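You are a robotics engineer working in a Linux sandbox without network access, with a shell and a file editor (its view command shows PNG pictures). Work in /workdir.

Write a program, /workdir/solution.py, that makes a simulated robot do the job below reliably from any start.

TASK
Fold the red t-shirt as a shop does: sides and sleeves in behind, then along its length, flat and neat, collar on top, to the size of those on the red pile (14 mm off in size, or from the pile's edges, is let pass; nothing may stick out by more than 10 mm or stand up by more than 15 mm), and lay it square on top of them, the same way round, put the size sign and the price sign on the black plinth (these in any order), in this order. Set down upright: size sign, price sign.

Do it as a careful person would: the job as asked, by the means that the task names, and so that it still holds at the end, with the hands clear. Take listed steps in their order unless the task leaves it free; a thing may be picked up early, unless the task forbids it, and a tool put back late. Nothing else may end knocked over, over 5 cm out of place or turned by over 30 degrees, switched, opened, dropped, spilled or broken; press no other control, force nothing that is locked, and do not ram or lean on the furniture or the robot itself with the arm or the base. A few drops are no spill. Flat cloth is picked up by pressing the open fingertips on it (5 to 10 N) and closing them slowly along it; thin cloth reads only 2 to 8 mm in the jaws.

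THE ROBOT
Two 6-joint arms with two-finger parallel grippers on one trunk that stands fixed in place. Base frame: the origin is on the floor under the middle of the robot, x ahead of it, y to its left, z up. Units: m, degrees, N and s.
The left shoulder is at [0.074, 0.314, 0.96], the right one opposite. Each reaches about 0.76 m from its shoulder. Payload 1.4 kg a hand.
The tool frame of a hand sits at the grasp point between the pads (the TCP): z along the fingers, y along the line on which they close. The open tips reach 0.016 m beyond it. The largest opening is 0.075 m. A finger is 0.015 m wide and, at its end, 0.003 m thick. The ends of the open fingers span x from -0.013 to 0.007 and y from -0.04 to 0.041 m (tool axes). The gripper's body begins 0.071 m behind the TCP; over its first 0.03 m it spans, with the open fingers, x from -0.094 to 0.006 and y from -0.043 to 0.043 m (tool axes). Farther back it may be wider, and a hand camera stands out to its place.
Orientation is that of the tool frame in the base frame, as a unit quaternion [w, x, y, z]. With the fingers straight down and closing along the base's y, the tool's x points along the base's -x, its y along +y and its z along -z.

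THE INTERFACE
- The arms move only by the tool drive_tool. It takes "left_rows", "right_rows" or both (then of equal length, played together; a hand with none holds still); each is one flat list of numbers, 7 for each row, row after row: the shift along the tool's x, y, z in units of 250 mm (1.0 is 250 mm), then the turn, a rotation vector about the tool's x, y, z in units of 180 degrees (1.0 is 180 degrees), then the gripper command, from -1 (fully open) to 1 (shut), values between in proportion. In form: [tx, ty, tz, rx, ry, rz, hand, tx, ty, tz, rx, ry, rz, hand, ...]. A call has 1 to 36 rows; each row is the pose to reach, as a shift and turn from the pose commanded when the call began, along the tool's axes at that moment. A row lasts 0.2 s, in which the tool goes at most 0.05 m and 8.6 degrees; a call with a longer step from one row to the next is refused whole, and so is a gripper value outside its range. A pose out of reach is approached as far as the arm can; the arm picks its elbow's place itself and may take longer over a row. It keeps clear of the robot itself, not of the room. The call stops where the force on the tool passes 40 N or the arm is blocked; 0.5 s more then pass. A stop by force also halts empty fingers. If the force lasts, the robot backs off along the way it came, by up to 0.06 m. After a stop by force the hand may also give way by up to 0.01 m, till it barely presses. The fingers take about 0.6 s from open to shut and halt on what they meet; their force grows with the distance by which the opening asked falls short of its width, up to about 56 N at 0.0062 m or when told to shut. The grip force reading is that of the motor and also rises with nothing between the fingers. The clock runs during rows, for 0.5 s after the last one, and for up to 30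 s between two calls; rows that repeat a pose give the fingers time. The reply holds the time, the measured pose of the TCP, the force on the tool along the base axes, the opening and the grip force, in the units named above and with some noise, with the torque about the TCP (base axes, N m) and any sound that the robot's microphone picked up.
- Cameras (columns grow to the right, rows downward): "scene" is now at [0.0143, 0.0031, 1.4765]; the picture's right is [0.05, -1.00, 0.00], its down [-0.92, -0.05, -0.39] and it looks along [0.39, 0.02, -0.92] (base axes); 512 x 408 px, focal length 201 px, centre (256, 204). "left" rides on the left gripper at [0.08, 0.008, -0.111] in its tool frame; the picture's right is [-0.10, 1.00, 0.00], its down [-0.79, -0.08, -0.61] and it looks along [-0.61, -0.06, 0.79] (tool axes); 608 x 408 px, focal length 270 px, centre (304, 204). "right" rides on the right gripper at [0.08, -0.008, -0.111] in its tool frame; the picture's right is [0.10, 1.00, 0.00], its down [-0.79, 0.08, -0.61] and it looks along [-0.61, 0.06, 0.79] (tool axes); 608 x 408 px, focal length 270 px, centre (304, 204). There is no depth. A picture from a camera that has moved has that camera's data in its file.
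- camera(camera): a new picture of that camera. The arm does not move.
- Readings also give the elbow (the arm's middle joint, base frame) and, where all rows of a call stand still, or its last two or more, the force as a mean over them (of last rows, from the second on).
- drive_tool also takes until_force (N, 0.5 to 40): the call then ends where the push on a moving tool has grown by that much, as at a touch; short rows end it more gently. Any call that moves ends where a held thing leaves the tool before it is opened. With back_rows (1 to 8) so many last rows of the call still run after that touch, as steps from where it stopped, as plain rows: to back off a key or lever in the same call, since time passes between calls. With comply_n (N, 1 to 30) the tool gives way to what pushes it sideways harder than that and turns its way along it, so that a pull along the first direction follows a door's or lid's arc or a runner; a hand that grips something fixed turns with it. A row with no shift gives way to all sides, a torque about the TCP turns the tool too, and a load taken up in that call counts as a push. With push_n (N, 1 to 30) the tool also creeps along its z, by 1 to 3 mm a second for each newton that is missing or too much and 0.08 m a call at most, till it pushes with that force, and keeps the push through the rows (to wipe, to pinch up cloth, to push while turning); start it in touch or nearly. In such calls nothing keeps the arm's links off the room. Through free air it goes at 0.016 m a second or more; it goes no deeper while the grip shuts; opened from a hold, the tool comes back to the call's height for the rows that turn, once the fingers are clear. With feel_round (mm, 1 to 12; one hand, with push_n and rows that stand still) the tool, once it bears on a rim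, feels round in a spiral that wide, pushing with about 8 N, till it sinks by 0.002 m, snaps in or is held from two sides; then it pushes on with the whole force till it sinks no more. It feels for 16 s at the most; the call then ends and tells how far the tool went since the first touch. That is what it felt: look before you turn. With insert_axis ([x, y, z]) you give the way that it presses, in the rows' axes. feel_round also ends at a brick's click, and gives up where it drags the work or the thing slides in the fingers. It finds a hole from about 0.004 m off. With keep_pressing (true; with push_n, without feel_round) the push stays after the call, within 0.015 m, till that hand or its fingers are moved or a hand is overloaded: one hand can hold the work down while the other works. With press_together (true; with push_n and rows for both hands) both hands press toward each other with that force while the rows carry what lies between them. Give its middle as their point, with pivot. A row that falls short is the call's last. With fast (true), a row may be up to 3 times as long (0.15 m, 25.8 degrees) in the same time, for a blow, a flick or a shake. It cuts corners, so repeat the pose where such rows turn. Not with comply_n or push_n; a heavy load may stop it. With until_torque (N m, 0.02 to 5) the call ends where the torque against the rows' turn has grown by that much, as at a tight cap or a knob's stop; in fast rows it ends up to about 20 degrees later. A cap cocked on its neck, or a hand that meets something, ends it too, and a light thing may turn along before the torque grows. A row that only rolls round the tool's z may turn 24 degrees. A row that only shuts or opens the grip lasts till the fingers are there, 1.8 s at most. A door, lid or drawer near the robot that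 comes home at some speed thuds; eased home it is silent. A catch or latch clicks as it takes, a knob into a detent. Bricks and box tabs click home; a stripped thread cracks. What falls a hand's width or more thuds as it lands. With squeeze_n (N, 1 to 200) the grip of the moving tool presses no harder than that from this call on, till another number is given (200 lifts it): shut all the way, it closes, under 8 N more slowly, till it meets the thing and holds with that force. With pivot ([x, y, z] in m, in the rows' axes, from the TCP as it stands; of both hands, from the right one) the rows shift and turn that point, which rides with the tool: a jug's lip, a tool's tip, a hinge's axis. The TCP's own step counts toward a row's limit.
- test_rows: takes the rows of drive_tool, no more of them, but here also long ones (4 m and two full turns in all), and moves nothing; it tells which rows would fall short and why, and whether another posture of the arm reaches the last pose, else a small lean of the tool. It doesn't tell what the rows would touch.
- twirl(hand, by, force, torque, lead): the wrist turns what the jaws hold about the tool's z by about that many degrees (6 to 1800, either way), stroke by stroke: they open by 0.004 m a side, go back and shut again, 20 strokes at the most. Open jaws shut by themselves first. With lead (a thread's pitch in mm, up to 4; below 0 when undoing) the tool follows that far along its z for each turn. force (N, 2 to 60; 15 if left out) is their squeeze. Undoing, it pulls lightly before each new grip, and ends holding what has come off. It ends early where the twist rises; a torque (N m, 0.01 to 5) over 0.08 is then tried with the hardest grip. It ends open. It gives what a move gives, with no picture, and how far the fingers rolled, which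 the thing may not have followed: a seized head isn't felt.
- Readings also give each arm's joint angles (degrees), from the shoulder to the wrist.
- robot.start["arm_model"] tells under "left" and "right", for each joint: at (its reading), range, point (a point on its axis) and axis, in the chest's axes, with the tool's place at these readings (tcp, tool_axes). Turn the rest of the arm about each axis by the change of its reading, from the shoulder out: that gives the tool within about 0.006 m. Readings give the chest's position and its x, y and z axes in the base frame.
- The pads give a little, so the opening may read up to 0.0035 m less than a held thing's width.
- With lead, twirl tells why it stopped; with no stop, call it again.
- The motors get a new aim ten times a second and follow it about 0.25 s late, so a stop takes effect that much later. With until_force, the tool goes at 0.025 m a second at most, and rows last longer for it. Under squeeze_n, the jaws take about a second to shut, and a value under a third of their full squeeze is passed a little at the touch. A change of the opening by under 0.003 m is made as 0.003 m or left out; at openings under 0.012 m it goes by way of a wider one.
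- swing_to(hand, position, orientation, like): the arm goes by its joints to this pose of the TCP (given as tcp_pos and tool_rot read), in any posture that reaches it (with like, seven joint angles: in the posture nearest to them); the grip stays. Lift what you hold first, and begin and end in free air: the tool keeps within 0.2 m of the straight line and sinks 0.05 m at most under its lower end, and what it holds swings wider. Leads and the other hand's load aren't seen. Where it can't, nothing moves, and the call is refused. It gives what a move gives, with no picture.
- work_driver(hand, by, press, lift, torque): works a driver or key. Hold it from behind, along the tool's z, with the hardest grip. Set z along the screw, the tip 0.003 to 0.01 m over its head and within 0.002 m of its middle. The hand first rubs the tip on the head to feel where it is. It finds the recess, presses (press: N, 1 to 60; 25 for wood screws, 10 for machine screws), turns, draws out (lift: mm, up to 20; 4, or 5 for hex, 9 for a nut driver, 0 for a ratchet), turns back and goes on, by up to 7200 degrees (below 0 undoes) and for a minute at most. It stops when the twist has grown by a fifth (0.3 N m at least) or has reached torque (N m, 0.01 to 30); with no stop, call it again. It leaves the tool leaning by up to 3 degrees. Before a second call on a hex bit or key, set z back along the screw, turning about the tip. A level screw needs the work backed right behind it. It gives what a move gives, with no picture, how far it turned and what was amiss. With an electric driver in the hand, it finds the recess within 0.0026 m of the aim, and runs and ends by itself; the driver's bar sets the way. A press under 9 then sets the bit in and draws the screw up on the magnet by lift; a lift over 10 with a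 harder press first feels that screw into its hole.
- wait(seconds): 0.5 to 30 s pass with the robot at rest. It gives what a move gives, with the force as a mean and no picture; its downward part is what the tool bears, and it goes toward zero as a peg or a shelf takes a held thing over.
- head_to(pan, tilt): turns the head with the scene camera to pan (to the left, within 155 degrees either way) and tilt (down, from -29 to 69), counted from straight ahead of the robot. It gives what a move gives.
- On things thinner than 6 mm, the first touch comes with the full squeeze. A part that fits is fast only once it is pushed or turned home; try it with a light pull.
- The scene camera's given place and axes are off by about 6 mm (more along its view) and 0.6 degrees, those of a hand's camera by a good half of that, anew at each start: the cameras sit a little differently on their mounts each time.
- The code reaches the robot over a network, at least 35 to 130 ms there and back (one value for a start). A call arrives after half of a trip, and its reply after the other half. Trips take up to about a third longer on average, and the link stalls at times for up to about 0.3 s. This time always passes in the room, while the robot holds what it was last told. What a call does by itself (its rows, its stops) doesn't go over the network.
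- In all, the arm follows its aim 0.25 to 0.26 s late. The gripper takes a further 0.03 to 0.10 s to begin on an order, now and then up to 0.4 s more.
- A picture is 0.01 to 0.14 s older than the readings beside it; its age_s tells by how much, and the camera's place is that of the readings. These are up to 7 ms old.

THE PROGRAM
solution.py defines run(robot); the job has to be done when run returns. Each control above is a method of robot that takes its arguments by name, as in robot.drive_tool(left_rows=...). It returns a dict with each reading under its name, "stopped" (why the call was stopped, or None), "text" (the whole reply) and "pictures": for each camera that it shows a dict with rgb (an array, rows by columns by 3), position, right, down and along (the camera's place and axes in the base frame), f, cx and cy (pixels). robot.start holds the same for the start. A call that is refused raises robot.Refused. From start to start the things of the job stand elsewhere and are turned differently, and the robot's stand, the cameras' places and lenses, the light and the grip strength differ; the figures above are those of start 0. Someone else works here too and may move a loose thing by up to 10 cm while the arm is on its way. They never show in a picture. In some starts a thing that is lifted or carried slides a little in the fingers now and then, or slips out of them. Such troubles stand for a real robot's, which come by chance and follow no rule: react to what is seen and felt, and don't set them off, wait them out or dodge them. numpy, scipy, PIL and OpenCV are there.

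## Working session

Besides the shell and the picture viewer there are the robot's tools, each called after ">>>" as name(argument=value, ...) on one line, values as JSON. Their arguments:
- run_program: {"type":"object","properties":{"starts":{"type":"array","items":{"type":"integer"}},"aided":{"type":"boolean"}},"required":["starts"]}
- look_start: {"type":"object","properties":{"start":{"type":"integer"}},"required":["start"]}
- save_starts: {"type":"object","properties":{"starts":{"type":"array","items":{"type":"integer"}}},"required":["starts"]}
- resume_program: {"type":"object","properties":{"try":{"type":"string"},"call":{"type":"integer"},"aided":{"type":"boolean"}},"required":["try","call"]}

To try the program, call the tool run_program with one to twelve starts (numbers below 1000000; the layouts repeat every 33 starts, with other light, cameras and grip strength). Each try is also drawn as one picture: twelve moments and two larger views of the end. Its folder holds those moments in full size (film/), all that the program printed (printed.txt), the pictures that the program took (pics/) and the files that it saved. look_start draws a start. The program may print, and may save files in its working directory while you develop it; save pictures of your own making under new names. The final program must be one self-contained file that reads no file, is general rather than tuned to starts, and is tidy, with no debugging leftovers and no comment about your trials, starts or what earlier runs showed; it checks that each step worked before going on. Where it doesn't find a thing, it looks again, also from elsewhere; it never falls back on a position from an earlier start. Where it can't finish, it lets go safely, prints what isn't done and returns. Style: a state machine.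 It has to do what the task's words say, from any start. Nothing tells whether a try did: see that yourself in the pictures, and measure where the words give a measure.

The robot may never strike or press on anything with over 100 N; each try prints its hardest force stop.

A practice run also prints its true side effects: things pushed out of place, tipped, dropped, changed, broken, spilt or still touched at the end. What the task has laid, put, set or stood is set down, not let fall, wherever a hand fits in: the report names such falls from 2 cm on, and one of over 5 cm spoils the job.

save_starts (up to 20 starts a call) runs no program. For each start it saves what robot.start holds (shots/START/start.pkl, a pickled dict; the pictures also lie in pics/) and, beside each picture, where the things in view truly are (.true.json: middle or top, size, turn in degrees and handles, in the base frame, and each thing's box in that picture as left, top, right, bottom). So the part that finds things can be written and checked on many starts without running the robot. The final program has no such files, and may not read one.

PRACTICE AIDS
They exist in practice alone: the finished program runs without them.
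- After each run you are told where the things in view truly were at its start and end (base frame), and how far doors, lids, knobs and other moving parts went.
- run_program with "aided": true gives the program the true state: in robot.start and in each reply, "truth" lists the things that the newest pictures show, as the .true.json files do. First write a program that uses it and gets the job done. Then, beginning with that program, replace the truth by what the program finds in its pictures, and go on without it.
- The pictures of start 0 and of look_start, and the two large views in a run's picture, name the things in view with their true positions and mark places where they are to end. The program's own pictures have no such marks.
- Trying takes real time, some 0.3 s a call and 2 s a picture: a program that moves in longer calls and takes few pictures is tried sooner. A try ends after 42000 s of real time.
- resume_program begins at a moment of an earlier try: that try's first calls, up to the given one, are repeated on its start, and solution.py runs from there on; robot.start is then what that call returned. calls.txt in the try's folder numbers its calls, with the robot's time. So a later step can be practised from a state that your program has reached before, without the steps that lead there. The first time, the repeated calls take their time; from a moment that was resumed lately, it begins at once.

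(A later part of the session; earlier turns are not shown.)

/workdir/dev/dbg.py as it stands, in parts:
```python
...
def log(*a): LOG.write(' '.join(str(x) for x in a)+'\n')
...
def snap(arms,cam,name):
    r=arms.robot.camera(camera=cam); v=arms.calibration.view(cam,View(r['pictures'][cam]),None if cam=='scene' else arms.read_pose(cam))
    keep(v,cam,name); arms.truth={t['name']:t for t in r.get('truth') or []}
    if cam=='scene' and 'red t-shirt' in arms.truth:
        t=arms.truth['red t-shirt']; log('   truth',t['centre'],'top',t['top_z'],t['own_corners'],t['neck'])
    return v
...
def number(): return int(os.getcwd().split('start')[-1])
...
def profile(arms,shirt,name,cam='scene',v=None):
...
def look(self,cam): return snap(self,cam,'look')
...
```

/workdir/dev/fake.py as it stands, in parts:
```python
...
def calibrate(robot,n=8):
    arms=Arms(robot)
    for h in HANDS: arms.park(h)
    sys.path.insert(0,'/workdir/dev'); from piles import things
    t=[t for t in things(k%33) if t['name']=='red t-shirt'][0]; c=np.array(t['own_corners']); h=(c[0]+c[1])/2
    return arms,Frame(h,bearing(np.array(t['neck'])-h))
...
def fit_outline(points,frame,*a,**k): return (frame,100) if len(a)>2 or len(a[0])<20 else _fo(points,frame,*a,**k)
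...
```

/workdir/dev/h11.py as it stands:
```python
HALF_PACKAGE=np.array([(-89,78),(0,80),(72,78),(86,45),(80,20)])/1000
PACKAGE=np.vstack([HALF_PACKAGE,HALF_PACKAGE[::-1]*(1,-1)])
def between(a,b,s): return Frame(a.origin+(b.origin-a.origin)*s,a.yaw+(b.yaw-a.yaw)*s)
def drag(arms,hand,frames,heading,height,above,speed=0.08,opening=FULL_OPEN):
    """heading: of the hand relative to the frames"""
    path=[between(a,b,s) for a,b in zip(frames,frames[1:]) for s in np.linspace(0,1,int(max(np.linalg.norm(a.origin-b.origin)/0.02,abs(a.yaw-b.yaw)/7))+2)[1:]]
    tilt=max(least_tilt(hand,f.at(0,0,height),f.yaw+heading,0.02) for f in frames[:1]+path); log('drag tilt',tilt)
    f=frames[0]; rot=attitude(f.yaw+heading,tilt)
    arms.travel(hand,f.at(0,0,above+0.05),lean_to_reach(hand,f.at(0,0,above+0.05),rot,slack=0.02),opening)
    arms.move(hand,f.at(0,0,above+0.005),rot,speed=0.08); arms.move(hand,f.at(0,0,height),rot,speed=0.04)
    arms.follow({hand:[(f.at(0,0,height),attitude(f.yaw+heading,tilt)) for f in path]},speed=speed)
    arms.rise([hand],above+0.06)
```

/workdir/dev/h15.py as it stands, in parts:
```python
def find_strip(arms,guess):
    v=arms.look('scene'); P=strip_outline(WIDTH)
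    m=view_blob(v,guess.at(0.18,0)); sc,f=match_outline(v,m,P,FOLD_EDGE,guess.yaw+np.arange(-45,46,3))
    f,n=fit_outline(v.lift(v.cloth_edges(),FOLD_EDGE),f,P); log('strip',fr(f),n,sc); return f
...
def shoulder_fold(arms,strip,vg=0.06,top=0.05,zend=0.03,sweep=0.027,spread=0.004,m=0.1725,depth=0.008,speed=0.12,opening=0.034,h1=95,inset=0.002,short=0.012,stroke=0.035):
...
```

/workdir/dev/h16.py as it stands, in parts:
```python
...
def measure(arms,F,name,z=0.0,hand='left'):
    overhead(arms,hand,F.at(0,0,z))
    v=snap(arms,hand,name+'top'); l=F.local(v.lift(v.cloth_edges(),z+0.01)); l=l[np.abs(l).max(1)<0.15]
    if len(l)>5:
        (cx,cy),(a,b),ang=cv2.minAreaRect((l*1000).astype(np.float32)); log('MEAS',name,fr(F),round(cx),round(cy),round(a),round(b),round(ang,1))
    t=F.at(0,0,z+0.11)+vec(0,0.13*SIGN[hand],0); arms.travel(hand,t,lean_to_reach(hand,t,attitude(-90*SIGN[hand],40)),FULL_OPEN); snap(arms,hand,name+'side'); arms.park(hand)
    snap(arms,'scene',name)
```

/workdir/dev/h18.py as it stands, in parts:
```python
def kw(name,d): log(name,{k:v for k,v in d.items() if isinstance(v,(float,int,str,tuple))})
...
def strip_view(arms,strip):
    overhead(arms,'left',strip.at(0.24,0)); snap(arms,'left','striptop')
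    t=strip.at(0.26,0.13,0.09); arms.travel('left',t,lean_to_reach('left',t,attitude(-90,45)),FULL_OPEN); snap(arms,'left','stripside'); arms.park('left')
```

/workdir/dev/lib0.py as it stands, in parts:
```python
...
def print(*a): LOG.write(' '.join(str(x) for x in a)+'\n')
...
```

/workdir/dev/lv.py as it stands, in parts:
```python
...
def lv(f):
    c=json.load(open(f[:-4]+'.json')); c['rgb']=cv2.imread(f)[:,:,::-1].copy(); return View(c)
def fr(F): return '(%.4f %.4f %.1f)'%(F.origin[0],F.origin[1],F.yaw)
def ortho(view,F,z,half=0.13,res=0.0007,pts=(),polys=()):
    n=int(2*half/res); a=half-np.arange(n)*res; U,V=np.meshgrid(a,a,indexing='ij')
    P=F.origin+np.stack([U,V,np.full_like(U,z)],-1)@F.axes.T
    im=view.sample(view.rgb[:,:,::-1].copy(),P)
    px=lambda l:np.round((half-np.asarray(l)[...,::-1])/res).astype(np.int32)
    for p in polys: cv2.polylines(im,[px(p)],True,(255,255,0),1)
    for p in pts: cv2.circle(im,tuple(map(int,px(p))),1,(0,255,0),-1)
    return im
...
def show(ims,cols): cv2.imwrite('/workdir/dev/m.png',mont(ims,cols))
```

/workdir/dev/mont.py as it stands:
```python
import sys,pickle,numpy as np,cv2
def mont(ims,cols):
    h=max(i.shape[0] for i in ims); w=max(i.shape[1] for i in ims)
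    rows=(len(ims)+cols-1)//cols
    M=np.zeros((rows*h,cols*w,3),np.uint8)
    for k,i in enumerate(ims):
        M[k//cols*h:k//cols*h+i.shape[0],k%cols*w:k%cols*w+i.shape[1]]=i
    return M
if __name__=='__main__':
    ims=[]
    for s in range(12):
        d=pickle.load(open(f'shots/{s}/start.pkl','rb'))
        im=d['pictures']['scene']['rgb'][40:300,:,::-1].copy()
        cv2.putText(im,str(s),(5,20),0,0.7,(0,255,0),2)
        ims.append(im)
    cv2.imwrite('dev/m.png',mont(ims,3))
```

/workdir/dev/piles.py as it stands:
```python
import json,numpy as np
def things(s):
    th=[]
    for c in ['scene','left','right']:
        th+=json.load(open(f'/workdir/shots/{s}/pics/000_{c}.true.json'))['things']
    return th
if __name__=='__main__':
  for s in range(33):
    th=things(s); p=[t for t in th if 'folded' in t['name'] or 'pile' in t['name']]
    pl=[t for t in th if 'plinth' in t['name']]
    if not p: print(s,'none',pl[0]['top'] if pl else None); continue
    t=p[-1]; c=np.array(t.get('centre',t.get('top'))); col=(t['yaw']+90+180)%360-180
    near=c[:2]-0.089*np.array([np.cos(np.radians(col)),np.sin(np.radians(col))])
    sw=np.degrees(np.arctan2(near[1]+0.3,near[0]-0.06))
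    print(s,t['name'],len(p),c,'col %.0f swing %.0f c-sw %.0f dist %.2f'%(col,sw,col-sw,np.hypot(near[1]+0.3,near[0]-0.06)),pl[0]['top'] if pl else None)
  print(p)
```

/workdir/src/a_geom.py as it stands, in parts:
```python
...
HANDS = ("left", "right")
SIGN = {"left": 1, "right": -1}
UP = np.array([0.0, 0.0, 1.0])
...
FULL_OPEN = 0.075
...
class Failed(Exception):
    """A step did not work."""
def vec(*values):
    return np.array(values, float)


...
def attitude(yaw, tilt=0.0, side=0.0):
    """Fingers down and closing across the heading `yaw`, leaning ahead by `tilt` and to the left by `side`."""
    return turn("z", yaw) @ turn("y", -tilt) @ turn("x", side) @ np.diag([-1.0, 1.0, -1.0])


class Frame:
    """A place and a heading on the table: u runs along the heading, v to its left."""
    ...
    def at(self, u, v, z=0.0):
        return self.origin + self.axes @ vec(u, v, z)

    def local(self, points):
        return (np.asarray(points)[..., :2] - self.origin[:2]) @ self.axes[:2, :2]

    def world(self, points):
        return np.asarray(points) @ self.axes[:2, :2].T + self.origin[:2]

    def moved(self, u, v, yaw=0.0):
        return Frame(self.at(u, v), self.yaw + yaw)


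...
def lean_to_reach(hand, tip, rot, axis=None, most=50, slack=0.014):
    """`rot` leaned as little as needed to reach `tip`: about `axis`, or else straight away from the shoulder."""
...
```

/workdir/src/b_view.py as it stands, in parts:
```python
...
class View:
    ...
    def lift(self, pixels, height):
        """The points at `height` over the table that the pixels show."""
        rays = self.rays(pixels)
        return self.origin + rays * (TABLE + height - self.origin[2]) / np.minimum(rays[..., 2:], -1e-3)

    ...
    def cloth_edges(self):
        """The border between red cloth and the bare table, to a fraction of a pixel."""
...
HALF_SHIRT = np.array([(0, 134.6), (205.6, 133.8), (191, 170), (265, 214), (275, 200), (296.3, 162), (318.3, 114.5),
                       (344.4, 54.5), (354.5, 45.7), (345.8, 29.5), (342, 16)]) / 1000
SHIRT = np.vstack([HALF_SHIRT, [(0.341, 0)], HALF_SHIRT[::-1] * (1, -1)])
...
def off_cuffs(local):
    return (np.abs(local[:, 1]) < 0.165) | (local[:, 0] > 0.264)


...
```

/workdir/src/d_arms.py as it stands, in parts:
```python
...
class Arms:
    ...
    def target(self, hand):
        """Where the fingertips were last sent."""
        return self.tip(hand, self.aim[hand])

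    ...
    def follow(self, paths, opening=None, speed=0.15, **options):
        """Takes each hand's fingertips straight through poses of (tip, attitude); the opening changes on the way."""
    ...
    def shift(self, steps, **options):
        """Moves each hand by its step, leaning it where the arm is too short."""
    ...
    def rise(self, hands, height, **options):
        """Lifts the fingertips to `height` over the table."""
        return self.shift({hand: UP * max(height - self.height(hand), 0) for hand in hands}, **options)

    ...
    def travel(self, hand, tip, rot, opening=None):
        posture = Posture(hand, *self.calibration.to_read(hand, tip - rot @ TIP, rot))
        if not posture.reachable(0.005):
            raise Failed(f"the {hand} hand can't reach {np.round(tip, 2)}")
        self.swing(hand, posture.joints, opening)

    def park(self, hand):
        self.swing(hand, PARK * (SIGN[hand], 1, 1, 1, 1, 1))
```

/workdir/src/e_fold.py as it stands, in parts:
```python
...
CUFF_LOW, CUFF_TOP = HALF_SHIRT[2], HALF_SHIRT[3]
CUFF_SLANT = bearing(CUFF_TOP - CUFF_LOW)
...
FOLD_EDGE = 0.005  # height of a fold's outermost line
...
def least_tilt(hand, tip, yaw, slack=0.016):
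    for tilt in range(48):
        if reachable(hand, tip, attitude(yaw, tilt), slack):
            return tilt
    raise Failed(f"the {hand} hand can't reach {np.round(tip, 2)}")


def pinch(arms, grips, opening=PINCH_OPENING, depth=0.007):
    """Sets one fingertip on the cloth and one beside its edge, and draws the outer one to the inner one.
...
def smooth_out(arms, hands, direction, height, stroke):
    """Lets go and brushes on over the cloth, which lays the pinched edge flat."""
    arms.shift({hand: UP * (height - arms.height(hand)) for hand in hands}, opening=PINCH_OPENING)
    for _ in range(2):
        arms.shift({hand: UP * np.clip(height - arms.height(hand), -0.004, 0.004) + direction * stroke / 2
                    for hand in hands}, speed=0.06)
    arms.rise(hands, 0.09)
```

View /workdir/dev/m.png

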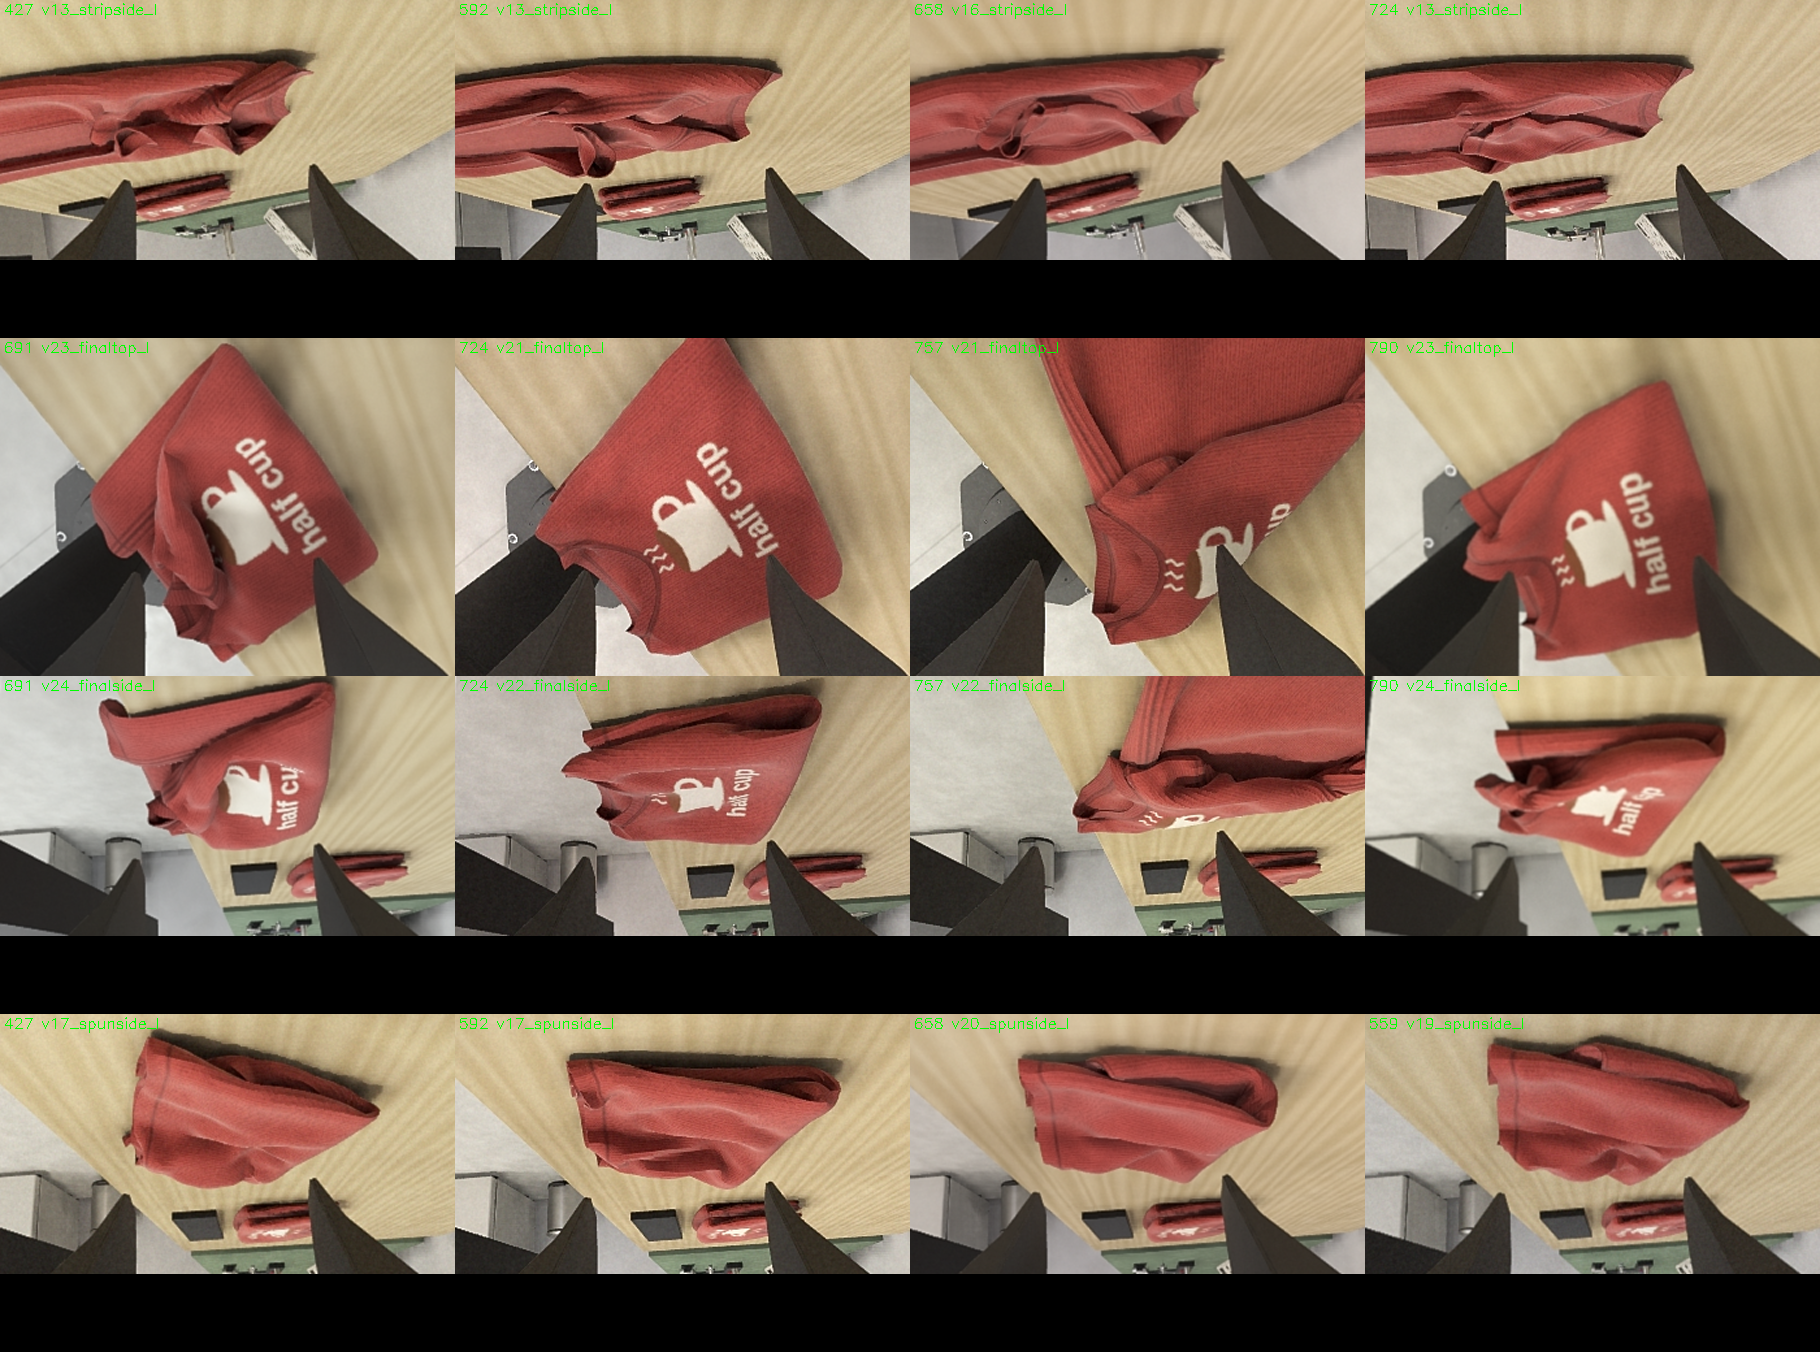

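```bash
cd /workdir; tail -3 runs/031_start724/log.txt | cut -c1-200; tail -2 runs/031_start790/log.txt | cut -c1-200; sed -n '20,75p' runs/031_start460/log.txt | cut -c1-190; python3 - <<'EOF'
import sys; sys.path.insert(0,'dev')
from piles import things
import numpy as np
for k in range(33):
    T={t['name']:t for t in things(k)}
    p=T.get('black plinth'); s=T.get('red t-shirt'); f=T.get('folded red t-shirt')
    c=np.array(s['own_corners']); h=(c[0]+c[1])/2
    print(k, 'front %.3f'%((p.get('top') or p.get('centre'))[0]-0.09) if p else None,'hem',h[:2].round(3), 'pile',f and f['centre'][:2], f and f.get('yaw_deg',f.get('turn')))
EOF
```

```text
  #127 t=248.6 l n=27 tip=[195.9 589.4 233.2] d=[ 1. -1.  0.] z=[ 0.04  0.11 -0.99] F=[1.1, -0.4, -0.7] w=74.5 gf=0.0 wall=744   
  pic v23_final_s
   truth [0.353, 0.019, 0.752] top 0.777 [[0.284, -0.01, 0.749], [0.289, 0.045, 0.751], [0.365, -0.001, 0.752], [0.356, 0.036, 0.745]] [0.26, 0.015, 0.733]
  pic v25_final_s
   truth [0.335, 0.023, 0.753] top 0.785 [[0.261, 0.006, 0.735], [0.274, 0.061, 0.753], [0.335, -0.007, 0.757], [0.329, 0.052, 0.747]] [0.253, 0.036, 0.734]
  #37 t=56.6 r n=5 tip=[326.3  76.8 114.4] d=[ 0. -0.  1.] z=[ 0.64 -0.18 -0.75] F=[0.2, -0.3, 1.2] w=75.0 gf=0.0 wall=39   
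  #39 t=62.2 r n=25 tip=[ 186.5 -571.8  233.6] d=[-0. -0. -1.] z=[ 0.01 -0.03 -1.  ] F=[1.7, -2.3, 1.1] w=75.0 gf=0.1 wall=42   
shirt (0.3409 0.0384 -4.4) [1.07 0.99 0.75 0.93 1.02 0.63 0.64 1.09 1.03 1.   1.   1.05 1.05 1.03 0.84 1.02 1.01]
CAL {'arm': {'left': [-0.00943, -0.01592, 0.01306, -0.08771, 0.01065, -0.0254, 0.00629, 0.00156, 0.00217, 0.00219, -0.00362, -0.00031, 0.00049], 'right': [-0.02198, -0.01735, 0.01036, -0.038
SIDE {'hand': 'left', 'half': 0.078, 'mode': 'before', 'back': 0.02, 'first': (-0.005, 0.02), 'sweep': 0.013, 'taper': 0.0, 'share0': 0.3, 'arc': 0.55, 'bow': 0.015, 'stroke': 0.06}
  #40 t=66.5 l n=16 tip=[370.8 159.9  50. ] d=[-1. -0.  0.] z=[-0. -0. -1.] F=[-2.8, 0.8, 2.0] w=30.2 gf=0.0 wall=45   
  #41 t=67.7 l n=3 tip=[371.8 159.2   9.2] d=[-0. -1.  1.] z=[-0. -0. -1.] F=[0.4, 0.2, 2.9] w=30.2 gf=0.1 wall=46   
  #42 t=68.8 l n=3 tip=[371.3 158.7  -0.8] d=[-1. -1.  6.] z=[-0.01 -0.   -1.  ] F=[-2.1, 1.4, 12.7] w=30.2 gf=0.1 wall=52   
  #43 t=70.6 l n=6 tip=[369.4 147.8  -0.7] d=[-1.  3.  7.] z=[-0.01  0.01 -1.  ] F=[-0.2, 3.3, 13.4] w=2.5 gf=38.6 wall=67   
  corner 0.020112996612905755 0.1113080687546713 0.044691931245328706
  #44 t=73.0 l n=9 tip=[363.4  81.2  16.9] d=[-1. -0.  1.] z=[ 0.  0. -1.] F=[-2.9, 2.3, 1.4] w=2.5 gf=38.4 wall=87   
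  pic v01_corner_l
  #46 t=74.3 l n=1 tip=[364.6  80.7  12. ] d=[ 0. -1.  2.] z=[ 0. -0. -1.] F=[-0.7, 0.4, 1.8] w=29.6 gf=0.1 wall=99   
  #47 t=75.3 l n=2 tip=[364.   66.7   9.8] d=[1. 0. 1.] z=[ 0. -0. -1.] F=[-2.5, 4.0, 0.2] w=29.6 gf=0.0 wall=107   
  #48 t=76.5 l n=2 tip=[362.7  52.3  10.9] d=[1. 1. 1.] z=[ 0. -0. -1.] F=[-4.4, 3.5, 0.6] w=29.6 gf=0.0 wall=117   
  #49 t=77.6 l n=3 tip=[361.3  52.   88.3] d=[-1.  0. -1.] z=[-0.  0. -1.] F=[-1.3, 1.5, -2.9] w=29.6 gf=0.2 wall=126   
  #50 t=82.0 l n=19 tip=[193.8 589.9 230.1] d=[-0.  0. -1.] z=[ 0.04  0.12 -0.99] F=[-1.3, -1.9, -2.2] w=29.6 gf=0.0 wall=131   
  pic v02_corner_s
   truth [0.501, 0.025, 0.744] top 0.77 [[0.315, -0.093, 0.742], [0.339, 0.063, 0.761], [0.569, 0.221, 0.742], [0.58, -0.181, 0.743]] [0.663, 0.025, 0.742]
  PROF corner         L   77   84   92  124  nan  148  100 | R  130  130  129  129  nan  nan  109 | W  208  214  221  252  nan  nan  209
  #52 t=86.5 l n=19 tip=[572.  195.3  51. ] d=[-0.  0.  1.] z=[ 0.18  0.09 -0.98] F=[-8.5, 2.1, -0.1] w=29.6 gf=0.0 wall=134   
  #53 t=87.7 l n=3 tip=[572.6 194.3   9.6] d=[ 0. -1.  2.] z=[ 0.18  0.09 -0.98] F=[-5.8, 0.2, 1.8] w=29.6 gf=0.0 wall=136   
  #54 t=88.8 l n=3 tip=[571.9 194.4   0.5] d=[-0. -0.  8.] z=[ 0.18  0.09 -0.98] F=[3.4, -0.1, 11.3] w=29.6 gf=0.5 wall=143   
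  #55 t=90.6 l n=6 tip=[575.6 185.7   1.1] d=[-3.  5.  8.] z=[ 0.18  0.1  -0.98] F=[-6.1, 2.9, 11.2] w=1.7 gf=52.3 wall=161   
  pic v03_look_s
   truth [0.501, 0.026, 0.744] top 0.771 [[0.315, -0.093, 0.742], [0.34, 0.064, 0.757], [0.583, 0.198, 0.741], [0.583, -0.179, 0.743]] [0.66, 0.028, 0.742]
  #57 t=94.6 l n=16 tip=[560.5  45.   18.3] d=[-1. -0.  0.] z=[ 0.34 -0.23 -0.91] F=[10.2, -4.6, -3.2] w=1.7 gf=51.7 wall=197   
  pic v04_held_s
   truth [0.499, 0.012, 0.745] top 0.772 [[0.315, -0.093, 0.742], [0.342, 0.06, 0.755], [0.562, 0.044, 0.758], [0.583, -0.179, 0.743]] [0.66, 0.028, 0.742]
  PROF held           L   71   80   87   88  nan  nan  nan | R  134  134  134  134  nan  nan  124 | W  204  214  221  222  nan  nan  nan
  #59 t=95.9 l n=1 tip=[561.3  45.4  14.1] d=[-1.  0.  1.] z=[ 0.34 -0.23 -0.91] F=[-4.4, 1.3, 0.2] w=29.6 gf=0.1 wall=208   
  #60 t=97.3 l n=4 tip=[544.9  20.5  10.8] d=[-0.  0. -1.] z=[ 0.33 -0.23 -0.92] F=[-1.5, 2.8, 0.1] w=29.6 gf=0.0 wall=220   
  #61 t=98.6 l n=4 tip=[527.7  -4.1  13.5] d=[-1.  0. -0.] z=[ 0.33 -0.23 -0.91] F=[5.1, -3.4, -1.3] w=29.6 gf=0.1 wall=231   
  #62 t=99.8 l n=3 tip=[527.3  -4.7  89.5] d=[-1. -0. -1.] z=[ 0.34 -0.23 -0.91] F=[1.6, 0.1, -3.9] w=29.6 gf=0.1 wall=231   
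  #63 t=105.2 l n=24 tip=[194.8 589.9 230.9] d=[ 1.  0. -0.] z=[ 0.05  0.11 -0.99] F=[2.6, 3.5, 1.2] w=29.6 gf=0.0 wall=235   
  pic v05_leftdone_s
   truth [0.499, 0.012, 0.745] top 0.77 [[0.315, -0.093, 0.742], [0.342, 0.06, 0.755], [0.549, 0.028, 0.757], [0.582, -0.179, 0.743]] [0.661, 0.028, 0.742]
  PROF leftdone       L   70   80   87   88   84   78   69 | R  134  134  134  134  nan  nan  124 | W  204  214  221  222  nan  nan  194
SIDE {'hand': 'right', 'half': 0.078, 'mode': 'before', 'back': 0.02, 'first': (-0.005, 0.02), 'sweep': 0.016, 'taper': 0.0, 'share0': 0.3, 'arc': 0.55, 'bow': 0.015, 'stroke': 0.06}
  #65 t=109.8 r n=19 tip=[348.3 -83.4  51.2] d=[-0. -0.  1.] z=[ 0. -0. -1.] F=[-4.4, -4.4, 1.7] w=30.2 gf=0.0 wall=238   
  #66 t=110.9 r n=3 tip=[349.2 -83.2   9. ] d=[1. 0. 1.] z=[ 0. -0. -1.] F=[-2.2, -1.5, 2.7] w=30.2 gf=0.1 wall=240   
  #67 t=112.1 r n=3 tip=[348.2 -82.5   0.4] d=[-0.  1.  7.] z=[-0.01  0.   -1.  ] F=[1.3, -0.8, 18.1] w=30.2 gf=0.1 wall=247   
  #68 t=113.8 r n=6 tip=[348.2 -70.6   0.7] d=[-1. -2.  8.] z=[-0.02 -0.   -1.  ] F=[-0.6, -3.6, 17.4] w=2.5 gf=35.8 wall=263   
  corner 0.020870023708306665 0.11105654003906826 0.04494345996093174
  #69 t=116.2 r n=9 tip=[352.5  -5.3  16. ] d=[ 0. -1. -0.] z=[ 0.  0. -1.] F=[-2.4, -2.6, 0.5] w=2.5 gf=36.0 wall=284   
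  pic v06_corner_r
  #71 t=117.5 r n=1 tip=[352.4  -5.1  11.4] d=[ 0. -1.  0.] z=[ 0.  0. -1.] F=[-0.1, 0.0, 1.6] w=29.6 gf=0.0 wall=295   
  #72 t=118.5 r n=2 tip=[353.8   9.7  10.4] d=[ 1. -1. -0.] z=[-0.  0. -1.] F=[-5.4, -6.3, 0.9] w=29.6 gf=0.1 wall=303   
  #73 t=119.6 r n=2 tip=[355.4  25.2  11. ] d=[ 1. -0. -0.] z=[ 0.  0. -1.] F=[2.4, 1.9, 0.3] w=29.6 gf=0.0 wall=312   
  #74 t=120.8 r n=3 tip=[354.   24.3  88.2] d=[ 0. -1. -2.] z=[-0.  0. -1.] F=[-0.9, -2.5, -1.7] w=29.6 gf=0.1 wall=319   
  #75 t=126.0 r n=23 tip=[ 193.8 -580.4  232.4] d=[ 0. -1. -1.] z=[ 0.05 -0.05 -1.  ] F=[1.7, -3.6, 1.6] w=29.6 gf=0.0 wall=321   
  pic v07_corner_s
   truth [0.495, 0.017, 0.746] top 0.77 [[0.329, 0.009, 0.75], [0.339, 0.06, 0.755], [0.547, 0.027, 0.758], [0.55, -0.166, 0.741]] [0.658, 0.023, 0.742]
  PROF corner         L   71   80   87   88   84   77   66 | R   76   80   88  128  nan  151   99 | W  147  160  175  216  nan  228  166
  #77 t=130.7 r n=20 tip=[ 542.9 -145.3   50.4] d=[ 1. -0.  0.] z=[ 0.09 -0.05 -0.99] F=[1.6, 0.8, 1.0] w=29.6 gf=0.0 wall=324   
  #78 t=131.8 r n=3 tip=[ 542.9 -145.4    8.3] d=[ 1. -0.  0.] z=[ 0.09 -0.06 -0.99] F=[-7.7, -2.7, 0.3] w=29.6 gf=0.1 wall=326   
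0 front 0.325 hem [0.39  0.026] pile [0.57, -0.282] None
1 front 0.225 hem [ 0.312 -0.038] pile [0.484, -0.426] None
2 front 0.175 hem [0.291 0.01 ] pile [0.515, -0.337] None
3 front 0.225 hem [0.268 0.026] pile [0.566, -0.347] None
4 front 0.275 hem [0.366 0.   ] pile [0.578, -0.275] None
5 front 0.275 hem [ 0.331 -0.011] pile [0.576, -0.302] None
6 front 0.225 hem [ 0.266 -0.081] pile [0.577, -0.396] None
7 front 0.275 hem [ 0.357 -0.016] pile None None
8 front 0.325 hem [ 0.363 -0.054] pile [0.567, -0.526] None
9 front 0.275 hem [ 0.3   -0.068] pile [0.557, -0.383] None
10 front 0.225 hem [0.278 0.024] pile [0.561, -0.4] None
11 front 0.275 hem [0.365 0.044] pile [0.569, -0.272] None
12 front 0.225 hem [0.296 0.032] pile [0.464, -0.312] None
13 front 0.325 hem [ 0.394 -0.061] pile None None
14 front 0.275 hem [ 0.34  -0.066] pile None None
15 front 0.225 hem [0.283 0.002] pile [0.455, -0.413] None
16 front 0.325 hem [0.338 0.001] pile None None
17 front 0.225 hem [ 0.314 -0.045] pile [0.586, -0.343] None
18 front 0.275 hem [ 0.327 -0.078] pile None None
19 front 0.325 hem [ 0.406 -0.106] pile [0.561, -0.46] None
20 front 0.325 hem [ 0.36  -0.031] pile None None
21 front 0.275 hem [ 0.366 -0.052] pile None None
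22 front 0.175 hem [ 0.296 -0.063] pile [0.403, -0.48] None
23 front 0.175 hem [ 0.275 -0.112] pile None None
24 front 0.275 hem [ 0.37  -0.048] pile None None
25 front 0.225 hem [ 0.29  -0.074] pile [0.492, -0.393] None
26 front 0.175 hem [ 0.258 -0.064] pile [0.44, -0.465] None
27 front 0.225 hem [0.248 0.092] pile [0.52, -0.282] None
28 front 0.275 hem [ 0.31  -0.092] pile [0.591, -0.447] None
29 front 0.175 hem [0.25  0.012] pile [0.457, -0.44] None
30 front 0.275 hem [0.292 0.042] pile None None
31 front 0.275 hem [0.328 0.037] pile [0.518, -0.306] None
32 front 0.225 hem [0.34  0.115] pile [0.498, -0.222] None
```

```bash
cd /workdir; cat dev/lv.py; cat > /tmp/a.py <<'EOF'
exec(open('dev/lv.py').read())
import glob,re
ims=[]
for s in (460,592,724):
    L=open(f'runs/031_start{s}/log.txt').read(); m=re.search(r'^shirt \((\S+) (\S+) (\S+)\)',L,re.M); F=Frame((float(m[1]),float(m[2])),float(m[3]))
    for f in sorted(glob.glob(f'runs/031_start{s}/*corner_s.png'))+sorted(glob.glob(f'runs/031_start{s}/*done_s.png')):
        v=lv(f); ims.append(ortho(v,F.moved(0.17,0),0.003,0.24,0.0011,v.lift(v.cloth_edges(),0.003),[F.world(SHIRT)]))
show(ims,4)
EOF
python3 /tmp/a.py
```

```text
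import json,glob,os,sys
src=''.join(open(f).read() for f in sorted(glob.glob('/workdir/src/[a-x]_*.py')))
exec(src)
np.set_printoptions(precision=4,suppress=True,linewidth=170)
def lv(f):
    c=json.load(open(f[:-4]+'.json')); c['rgb']=cv2.imread(f)[:,:,::-1].copy(); return View(c)
def fr(F): return '(%.4f %.4f %.1f)'%(F.origin[0],F.origin[1],F.yaw)
def ortho(view,F,z,half=0.13,res=0.0007,pts=(),polys=()):
    n=int(2*half/res); a=half-np.arange(n)*res; U,V=np.meshgrid(a,a,indexing='ij')
    P=F.origin+np.stack([U,V,np.full_like(U,z)],-1)@F.axes.T
    im=view.sample(view.rgb[:,:,::-1].copy(),P)
    px=lambda l:np.round((half-np.asarray(l)[...,::-1])/res).astype(np.int32)
    for p in polys: cv2.polylines(im,[px(p)],True,(255,255,0),1)
    for p in pts: cv2.circle(im,tuple(map(int,px(p))),1,(0,255,0),-1)
    return im
sys.path.insert(0,'/workdir/dev')
from mont import mont
def show(ims,cols): cv2.imwrite('/workdir/dev/m.png',mont(ims,cols))Traceback (most recent call last):
  File "/tmp/a.py", line 7, in <module>
    v=lv(f); ims.append(ortho(v,F.moved(0.17,0),0.003,0.24,0.0011,v.lift(v.cloth_edges(),0.003),[F.world(SHIRT)]))
                        ~~~~~^^^^^^^^^^^^^^^^^^^^^^^^^^^^^^^^^^^^^^^^^^^^^^^^^^^^^^^^^^^^^^^^^^^^^^^^^^^^^^^^^^^^
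  File "<string>", line 14, in ortho
cv2.error: OpenCV(4.12.0) :-1: error: (-5:Bad argument) in function 'circle'
> Overload resolution failed:
>  - Can't parse 'center'. Expected sequence length 2, got 3
>  - Can't parse 'center'. Expected sequence length 2, got 3
```

```bash
cd /workdir; sed -i 's/ortho(v,F.moved(0.17,0),0.003,0.24,0.0011,v.lift(v.cloth_edges(),0.003),\[F.world(SHIRT)\])/ortho(v,F.moved(0.17,0),0.003,0.24,0.0011,F.moved(0.17,0).local(v.lift(v.cloth_edges(),0.003)),[SHIRT-(0.17,0)])/' /tmp/a.py; python3 /tmp/a.py
```

```text
(no output)
```

View /workdir/dev/m.png

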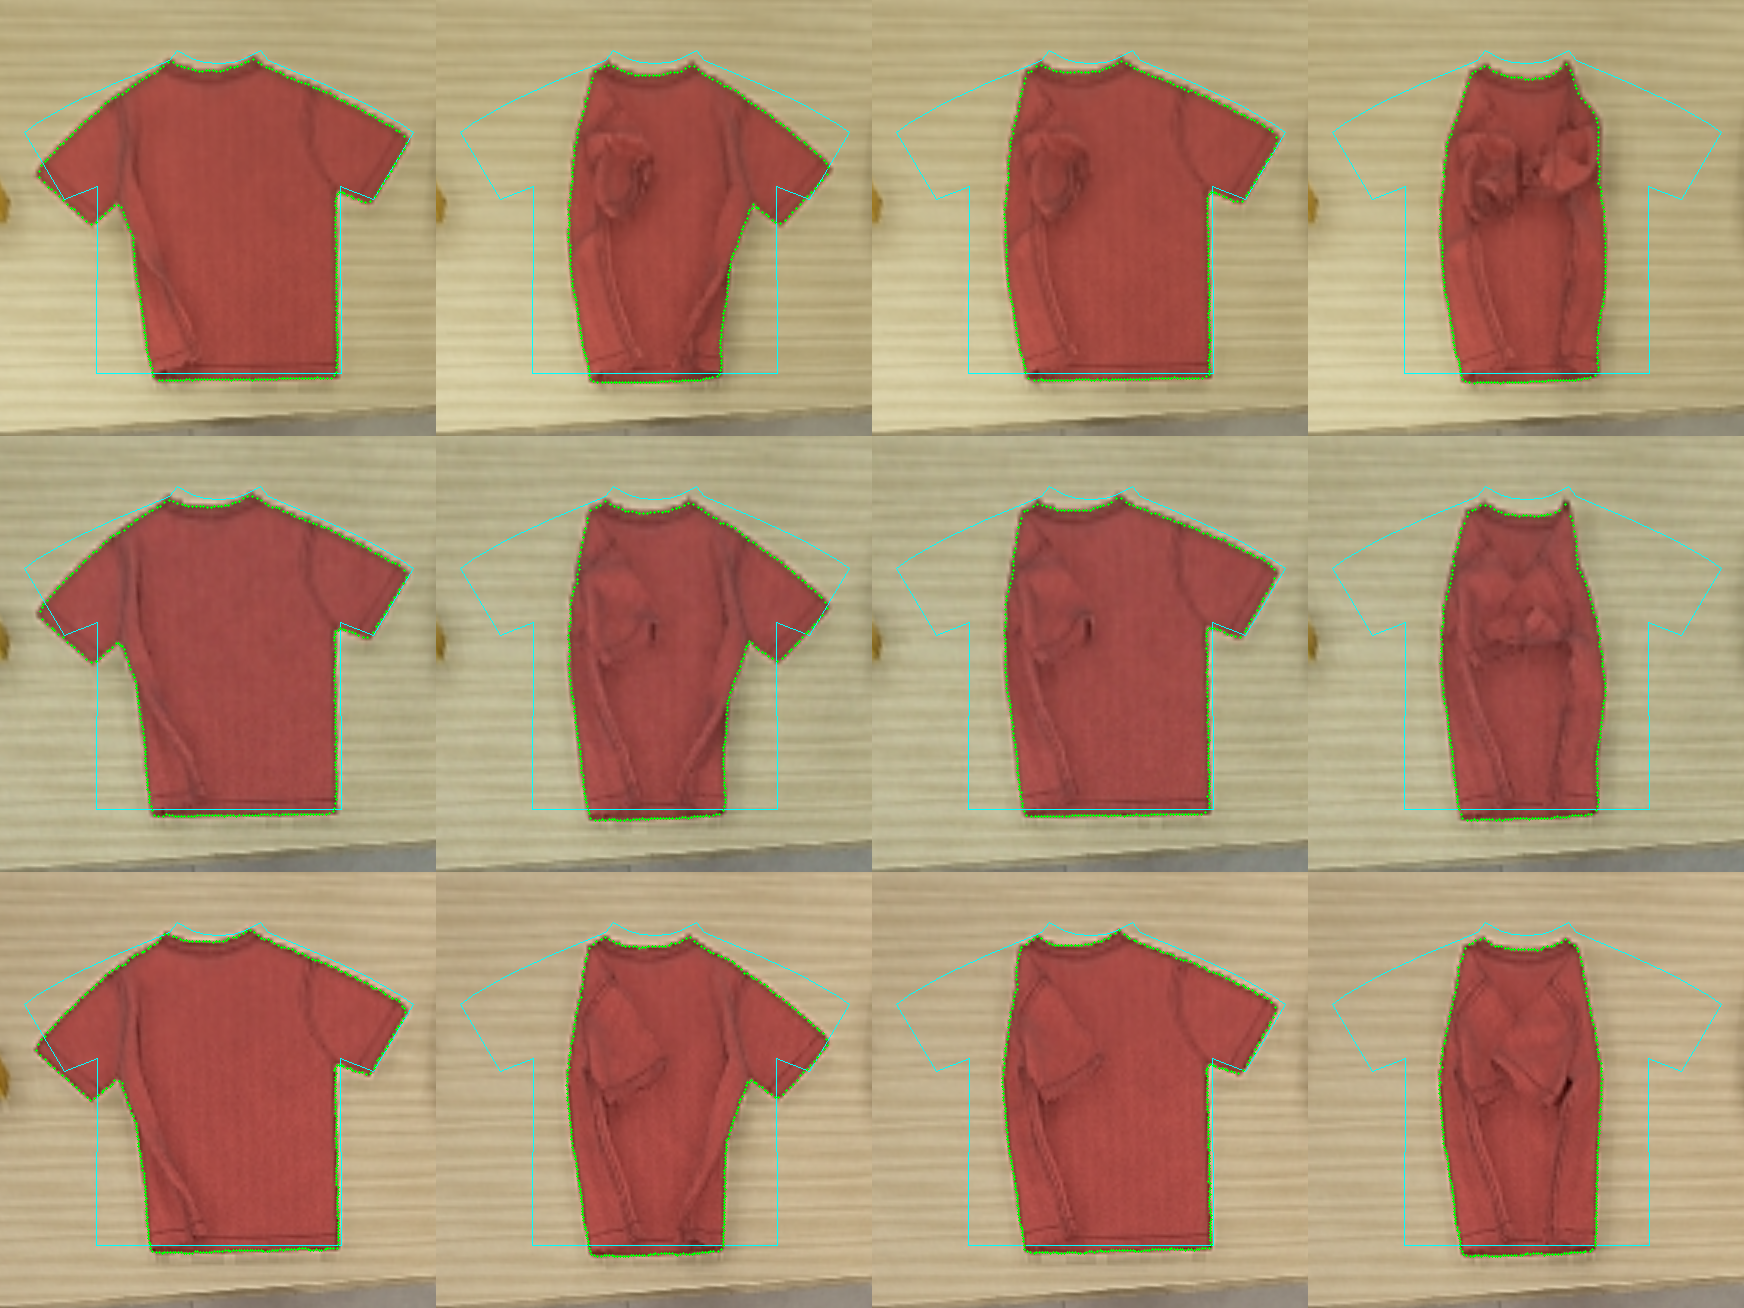

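```bash
cd /workdir; cat > dev/h19.py <<'EOF'
HALF_STRIP=np.vstack([np.array([(0,73),(100,79),(180,81),(270,76),(315,68)])/1000,HALF_SHIRT[7:]])
STRIP=np.vstack([HALF_STRIP,[(0.341,0)],HALF_STRIP[::-1]*(1,-1)])
ONE_SIDE=np.vstack([HALF_STRIP,[(0.341,0)],HALF_SHIRT[::-1]*(1,-1)])
SHOULDER=HALF_SHIRT[6]
def refit(arms,shirt,hand,view=None,touched=False):
    view=view or arms.look('scene'); sign=SIGN[hand]
    keep=lambda l:((l[:,0]<0.004)|(sign*l[:,1]<0.045)|(not touched))&off_cuffs(l)
    return fit_outline(view.lift(view.cloth_edges(),0.003),shirt,SHIRT if hand=='left' else ONE_SIDE,keep,(0.005,0.003,0.002))[0]
def find_sleeve(view,shirt,sign):
    points=view.lift(view.cloth_edges(),0.003); keep=lambda l:(sign*l[:,1]>0.148)&(l[:,0]>0.18); fits=[]
    points=points[(sign*shirt.local(points)[:,1]>0.12)&(shirt.local(points)[:,0]>0.12)]
    for swing in (0,10,20):
        sh=SHOULDER*(1,sign); fits.append(fit_outline(points,shirt.moved(*sh,sign*swing).moved(*-sh),SHIRT,keep,(0.01,0.005,0.002)))
    f,n=max(fits,key=lambda f:f[1]); log('  sleeve',fr(f),n,len(points),'swing %.1f'%(sign*(f.yaw-shirt.yaw))); return f
def carry(arms,hand,shirt,goal,top,end,headings,speed=0.1,count=12,early=1.0):
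    sign=SIGN[hand]; start=shirt.local(arms.tip(hand)[0])*(1,sign); poses=[]
    tilt=np.degrees(np.arccos(-arms.target(hand)[1][2,2]))
    for share in np.linspace(0,1,count+1)[1:]:
        over,up=(1-np.cos(np.pi*share))/2,np.sin(np.pi*share)
        u,v=start+(goal-start)*(min(1,early*share),over)
        tip=shirt.at(u,sign*v,top*up+end*share); yaw=shirt.yaw+sign*np.interp(over,(0,1),headings)
        tilt=max(tilt,least_tilt(hand,tip,yaw,0.016+0.012*share)); poses.append((tip,attitude(yaw,tilt)))
    return poses
def fold_corner(arms,shirt,hand,half=0.078,u=0.022,du=0.0):
    sign=SIGN[hand]; rot=attitude(shirt.yaw,0)
    if not pinch(arms,{hand:(shirt.at(u,sign*0.1346),-sign*rot[:,1],rot)}): raise Failed('corner pinch')
    u,v=shirt.local(arms.tip(hand)[0])*(1,sign)
    arms.follow({hand:carry(arms,hand,shirt,vec(u+du,2*half-v),0.6*(v-half),0.016,(0,0),count=8)},speed=0.08)
    smooth_out(arms,(hand,),-sign*rot[:,1],0.011,0.03)
def fold_sleeve(arms,shirt,hand,view,half=0.078,s=0.6,du=0.0,dv=0.018,arc=0.55,sweep=0.013,end=0.018,early=1.0,eyaw=-CUFF_SLANT,stroke=0.05,watch=False):
    kw('SLEEVE',locals())
    sign=SIGN[hand]; sleeve=find_sleeve(view,shirt,sign); other='left' if hand=='right' else 'right'
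    cuff=sleeve.at(*(CUFF_LOW+s*(CUFF_TOP-CUFF_LOW))*(1,sign)); yaw=sleeve.yaw+sign*CUFF_SLANT
    rot=attitude(yaw,least_tilt(hand,cuff+0.05*UP,yaw))
    if watch:
        t=shirt.at(0.17,-sign*0.19,0.06); arms.travel(other,t+0.04*UP,lean_to_reach(other,t+0.04*UP,attitude(sign*70,50)),FULL_OPEN); arms.shift({other:-0.03*UP})
    if not pinch(arms,{hand:(cuff,-sign*rot[:,1],rot)}): raise Failed('cuff pinch')
    u,v=sleeve.local(arms.tip(hand)[0])*(1,sign); log('  grip',u,v)
    poses=carry(arms,hand,shirt,vec(u+du,2*half-v+dv),arc*(v-half),end,(sign*(yaw-shirt.yaw),eyaw),early=early)
    if watch:
        arms.follow({hand:poses[:6]},speed=0.1); snap(arms,other,'w1'); arms.follow({hand:poses[6:]},speed=0.1); snap(arms,other,'w2')
    else: arms.follow({hand:poses},speed=0.1)
    profile(arms,shirt,'held')
    smooth_out(arms,(hand,),-sign*poses[-1][1][:,1],sweep,stroke)
    if watch: snap(arms,other,'w3'); arms.rise([other],0.12); arms.park(other)
def fold_sides(arms,shirt,cdu=0.0,sweeps=(0.013,0.016),ends=(0.018,0.018),**k):
    for hand,sw,end in zip(HANDS,sweeps,ends):
        if hand=='right': shirt=refit(arms,shirt,hand,view)
        fold_corner(arms,shirt,hand,du=cdu); arms.park(hand)
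        view=arms.look('scene'); shirt=refit(arms,shirt,hand,view,True); profile(arms,shirt,'corner',v=view)
        fold_sleeve(arms,shirt,hand,view,sweep=sw,end=end,**k); arms.park(hand)
        view=snap(arms,'scene',hand+'done'); profile(arms,shirt,hand+'done',v=view)
    strip,n=fit_outline(view.lift(view.cloth_edges(),FOLD_EDGE),shirt,STRIP); log('strip',fr(strip),n); return strip
EOF
cat > dev/e19.py <<'EOF'
def run(robot):
    k=number()//33-24
    arms,shirt=calibrate(robot)
    try:
        du,dv=[(-0.012,0.022),(0.0,0.018)][k//3%2]
        strip=fold_sides(arms,shirt,s=[0.45,0.65,0.82][k%3],du=du,dv=dv,arc=[0.5,0.8][k//6],watch=k in(3,4,5,10))
        strip_view(arms,strip)
        a=strip.moved(0.07,0); b=Frame((0.265+0.07,0.01),0)
        drag(arms,'left',[a,b],-90,-0.003,0.02,0.08); arms.park('left')
        strip=find_strip(arms,b.moved(-0.07,0))
        pk=shoulder_fold(arms,strip,top=0.075,m=0.176)
        measure(arms,pk,'final')
    except Exception as e:
        import traceback; log(traceback.format_exc())
EOF
dev/b.sh dev/h11.py dev/h12.py dev/h15.py dev/h16.py dev/h18.py dev/h19.py dev/e19.py; python3 -c "print([31+33*k for k in range(24,36)])"
cat > /tmp/a.py <<'EOF'
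exec(open('dev/lv.py').read())
def log(*a): print(*a)
exec(open('dev/h19.py').read())
import glob,re
for s in (460,592,724):
    L=open(f'runs/031_start{s}/log.txt').read(); m=re.search(r'^shirt \((\S+) (\S+) (\S+)\)',L,re.M); F=Frame((float(m[1]),float(m[2])),float(m[3]))
    for f,h in zip(sorted(glob.glob(f'runs/031_start{s}/*corner_s.png')),HANDS):
        v=lv(f); F=refit(None,F,h,v,True); print(fr(F)); find_sleeve(v,F,SIGN[h])
EOF
python3 /tmp/a.py; python3 dev/fake.py 922 60 2>&1 | grep -v '^  #' | tail -30
```

```text
built
[823, 856, 889, 922, 955, 988, 1021, 1054, 1087, 1120, 1153, 1186]
(0.3339 0.0422 -3.7)
  sleeve (0.3605 -0.0418 12.1) 38 38 swing 15.8
(0.3315 0.0446 -3.0)
  sleeve (0.3441 0.0956 -13.3) 42 170 swing 10.3
(0.3329 0.0408 -3.2)
  sleeve (0.3605 -0.0488 13.6) 35 35 swing 16.8
(0.3289 0.0393 -1.8)
  sleeve (0.3479 0.1028 -14.9) 44 166 swing 13.1
(0.3326 0.0395 -2.6)
  sleeve (0.3593 -0.0436 13.3) 42 42 swing 15.9
(0.3288 0.0396 -1.6)
  sleeve (0.3497 0.1045 -15.2) 46 199 swing 13.5
<string>:929: SmallSampleWarning: One or more sample arguments is too small; all returned values will be NaN. See documentation for sample size requirements.
  pic v07_look_s
  PROF corner         L  128  127  127  126  nan  nan  106 | R  nan  nan  nan  nan  nan  nan  nan | W  nan  nan  nan  nan  nan  nan  nan
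SLEEVE {'hand': 'right', 'half': 0.078, 's': 0.45, 'du': 0.0, 'dv': 0.018, 'arc': 0.5, 'sweep': 0.016, 'end': 0.018, 'early': 1.0, 'eyaw': np.float64(-30.735487701920086)
  sleeve (0.3275 0.0375 -3.1) 100 68 swing -0.0
  grip 0.2377476663621564 0.16744870213552385
  pic v08_w1_l
  pic v09_w2_l
  pic v10_held_s
  PROF held           L  128  127  127  126  nan  nan  106 | R  nan  nan  nan  nan  nan  nan  nan | W  nan  nan  nan  nan  nan  nan  nan
  pic v11_w3_l
  pic v12_rightdone_s
  PROF rightdone      L  128  127  127  126  nan  nan  106 | R  nan  nan  nan  nan  nan  nan  nan | W  nan  nan  nan  nan  nan  nan  nan
strip (0.3275 0.0375 -3.1) 100
  pic v13_striptop_l
  pic v14_stripside_l
drag tilt 0
SH {'vg': 0.06, 'top': 0.075, 'zend': 0.03, 'sweep': 0.027, 'spread': 0.004, 'm': 0.176, 'depth': 0.008, 'speed': 0.12, 'opening': 0.034, 'h1': 95, 'inset': 0.002, 'short
  pic v15_look_s
left [nan nan] nan
Traceback (most recent call last):
  File "<string>", line 1191, in run
  File "<string>", line 939, in shoulder_fold
  File "<string>", line 716, in least_tilt
Failed: the left hand can't reach [nan nan nan]
```

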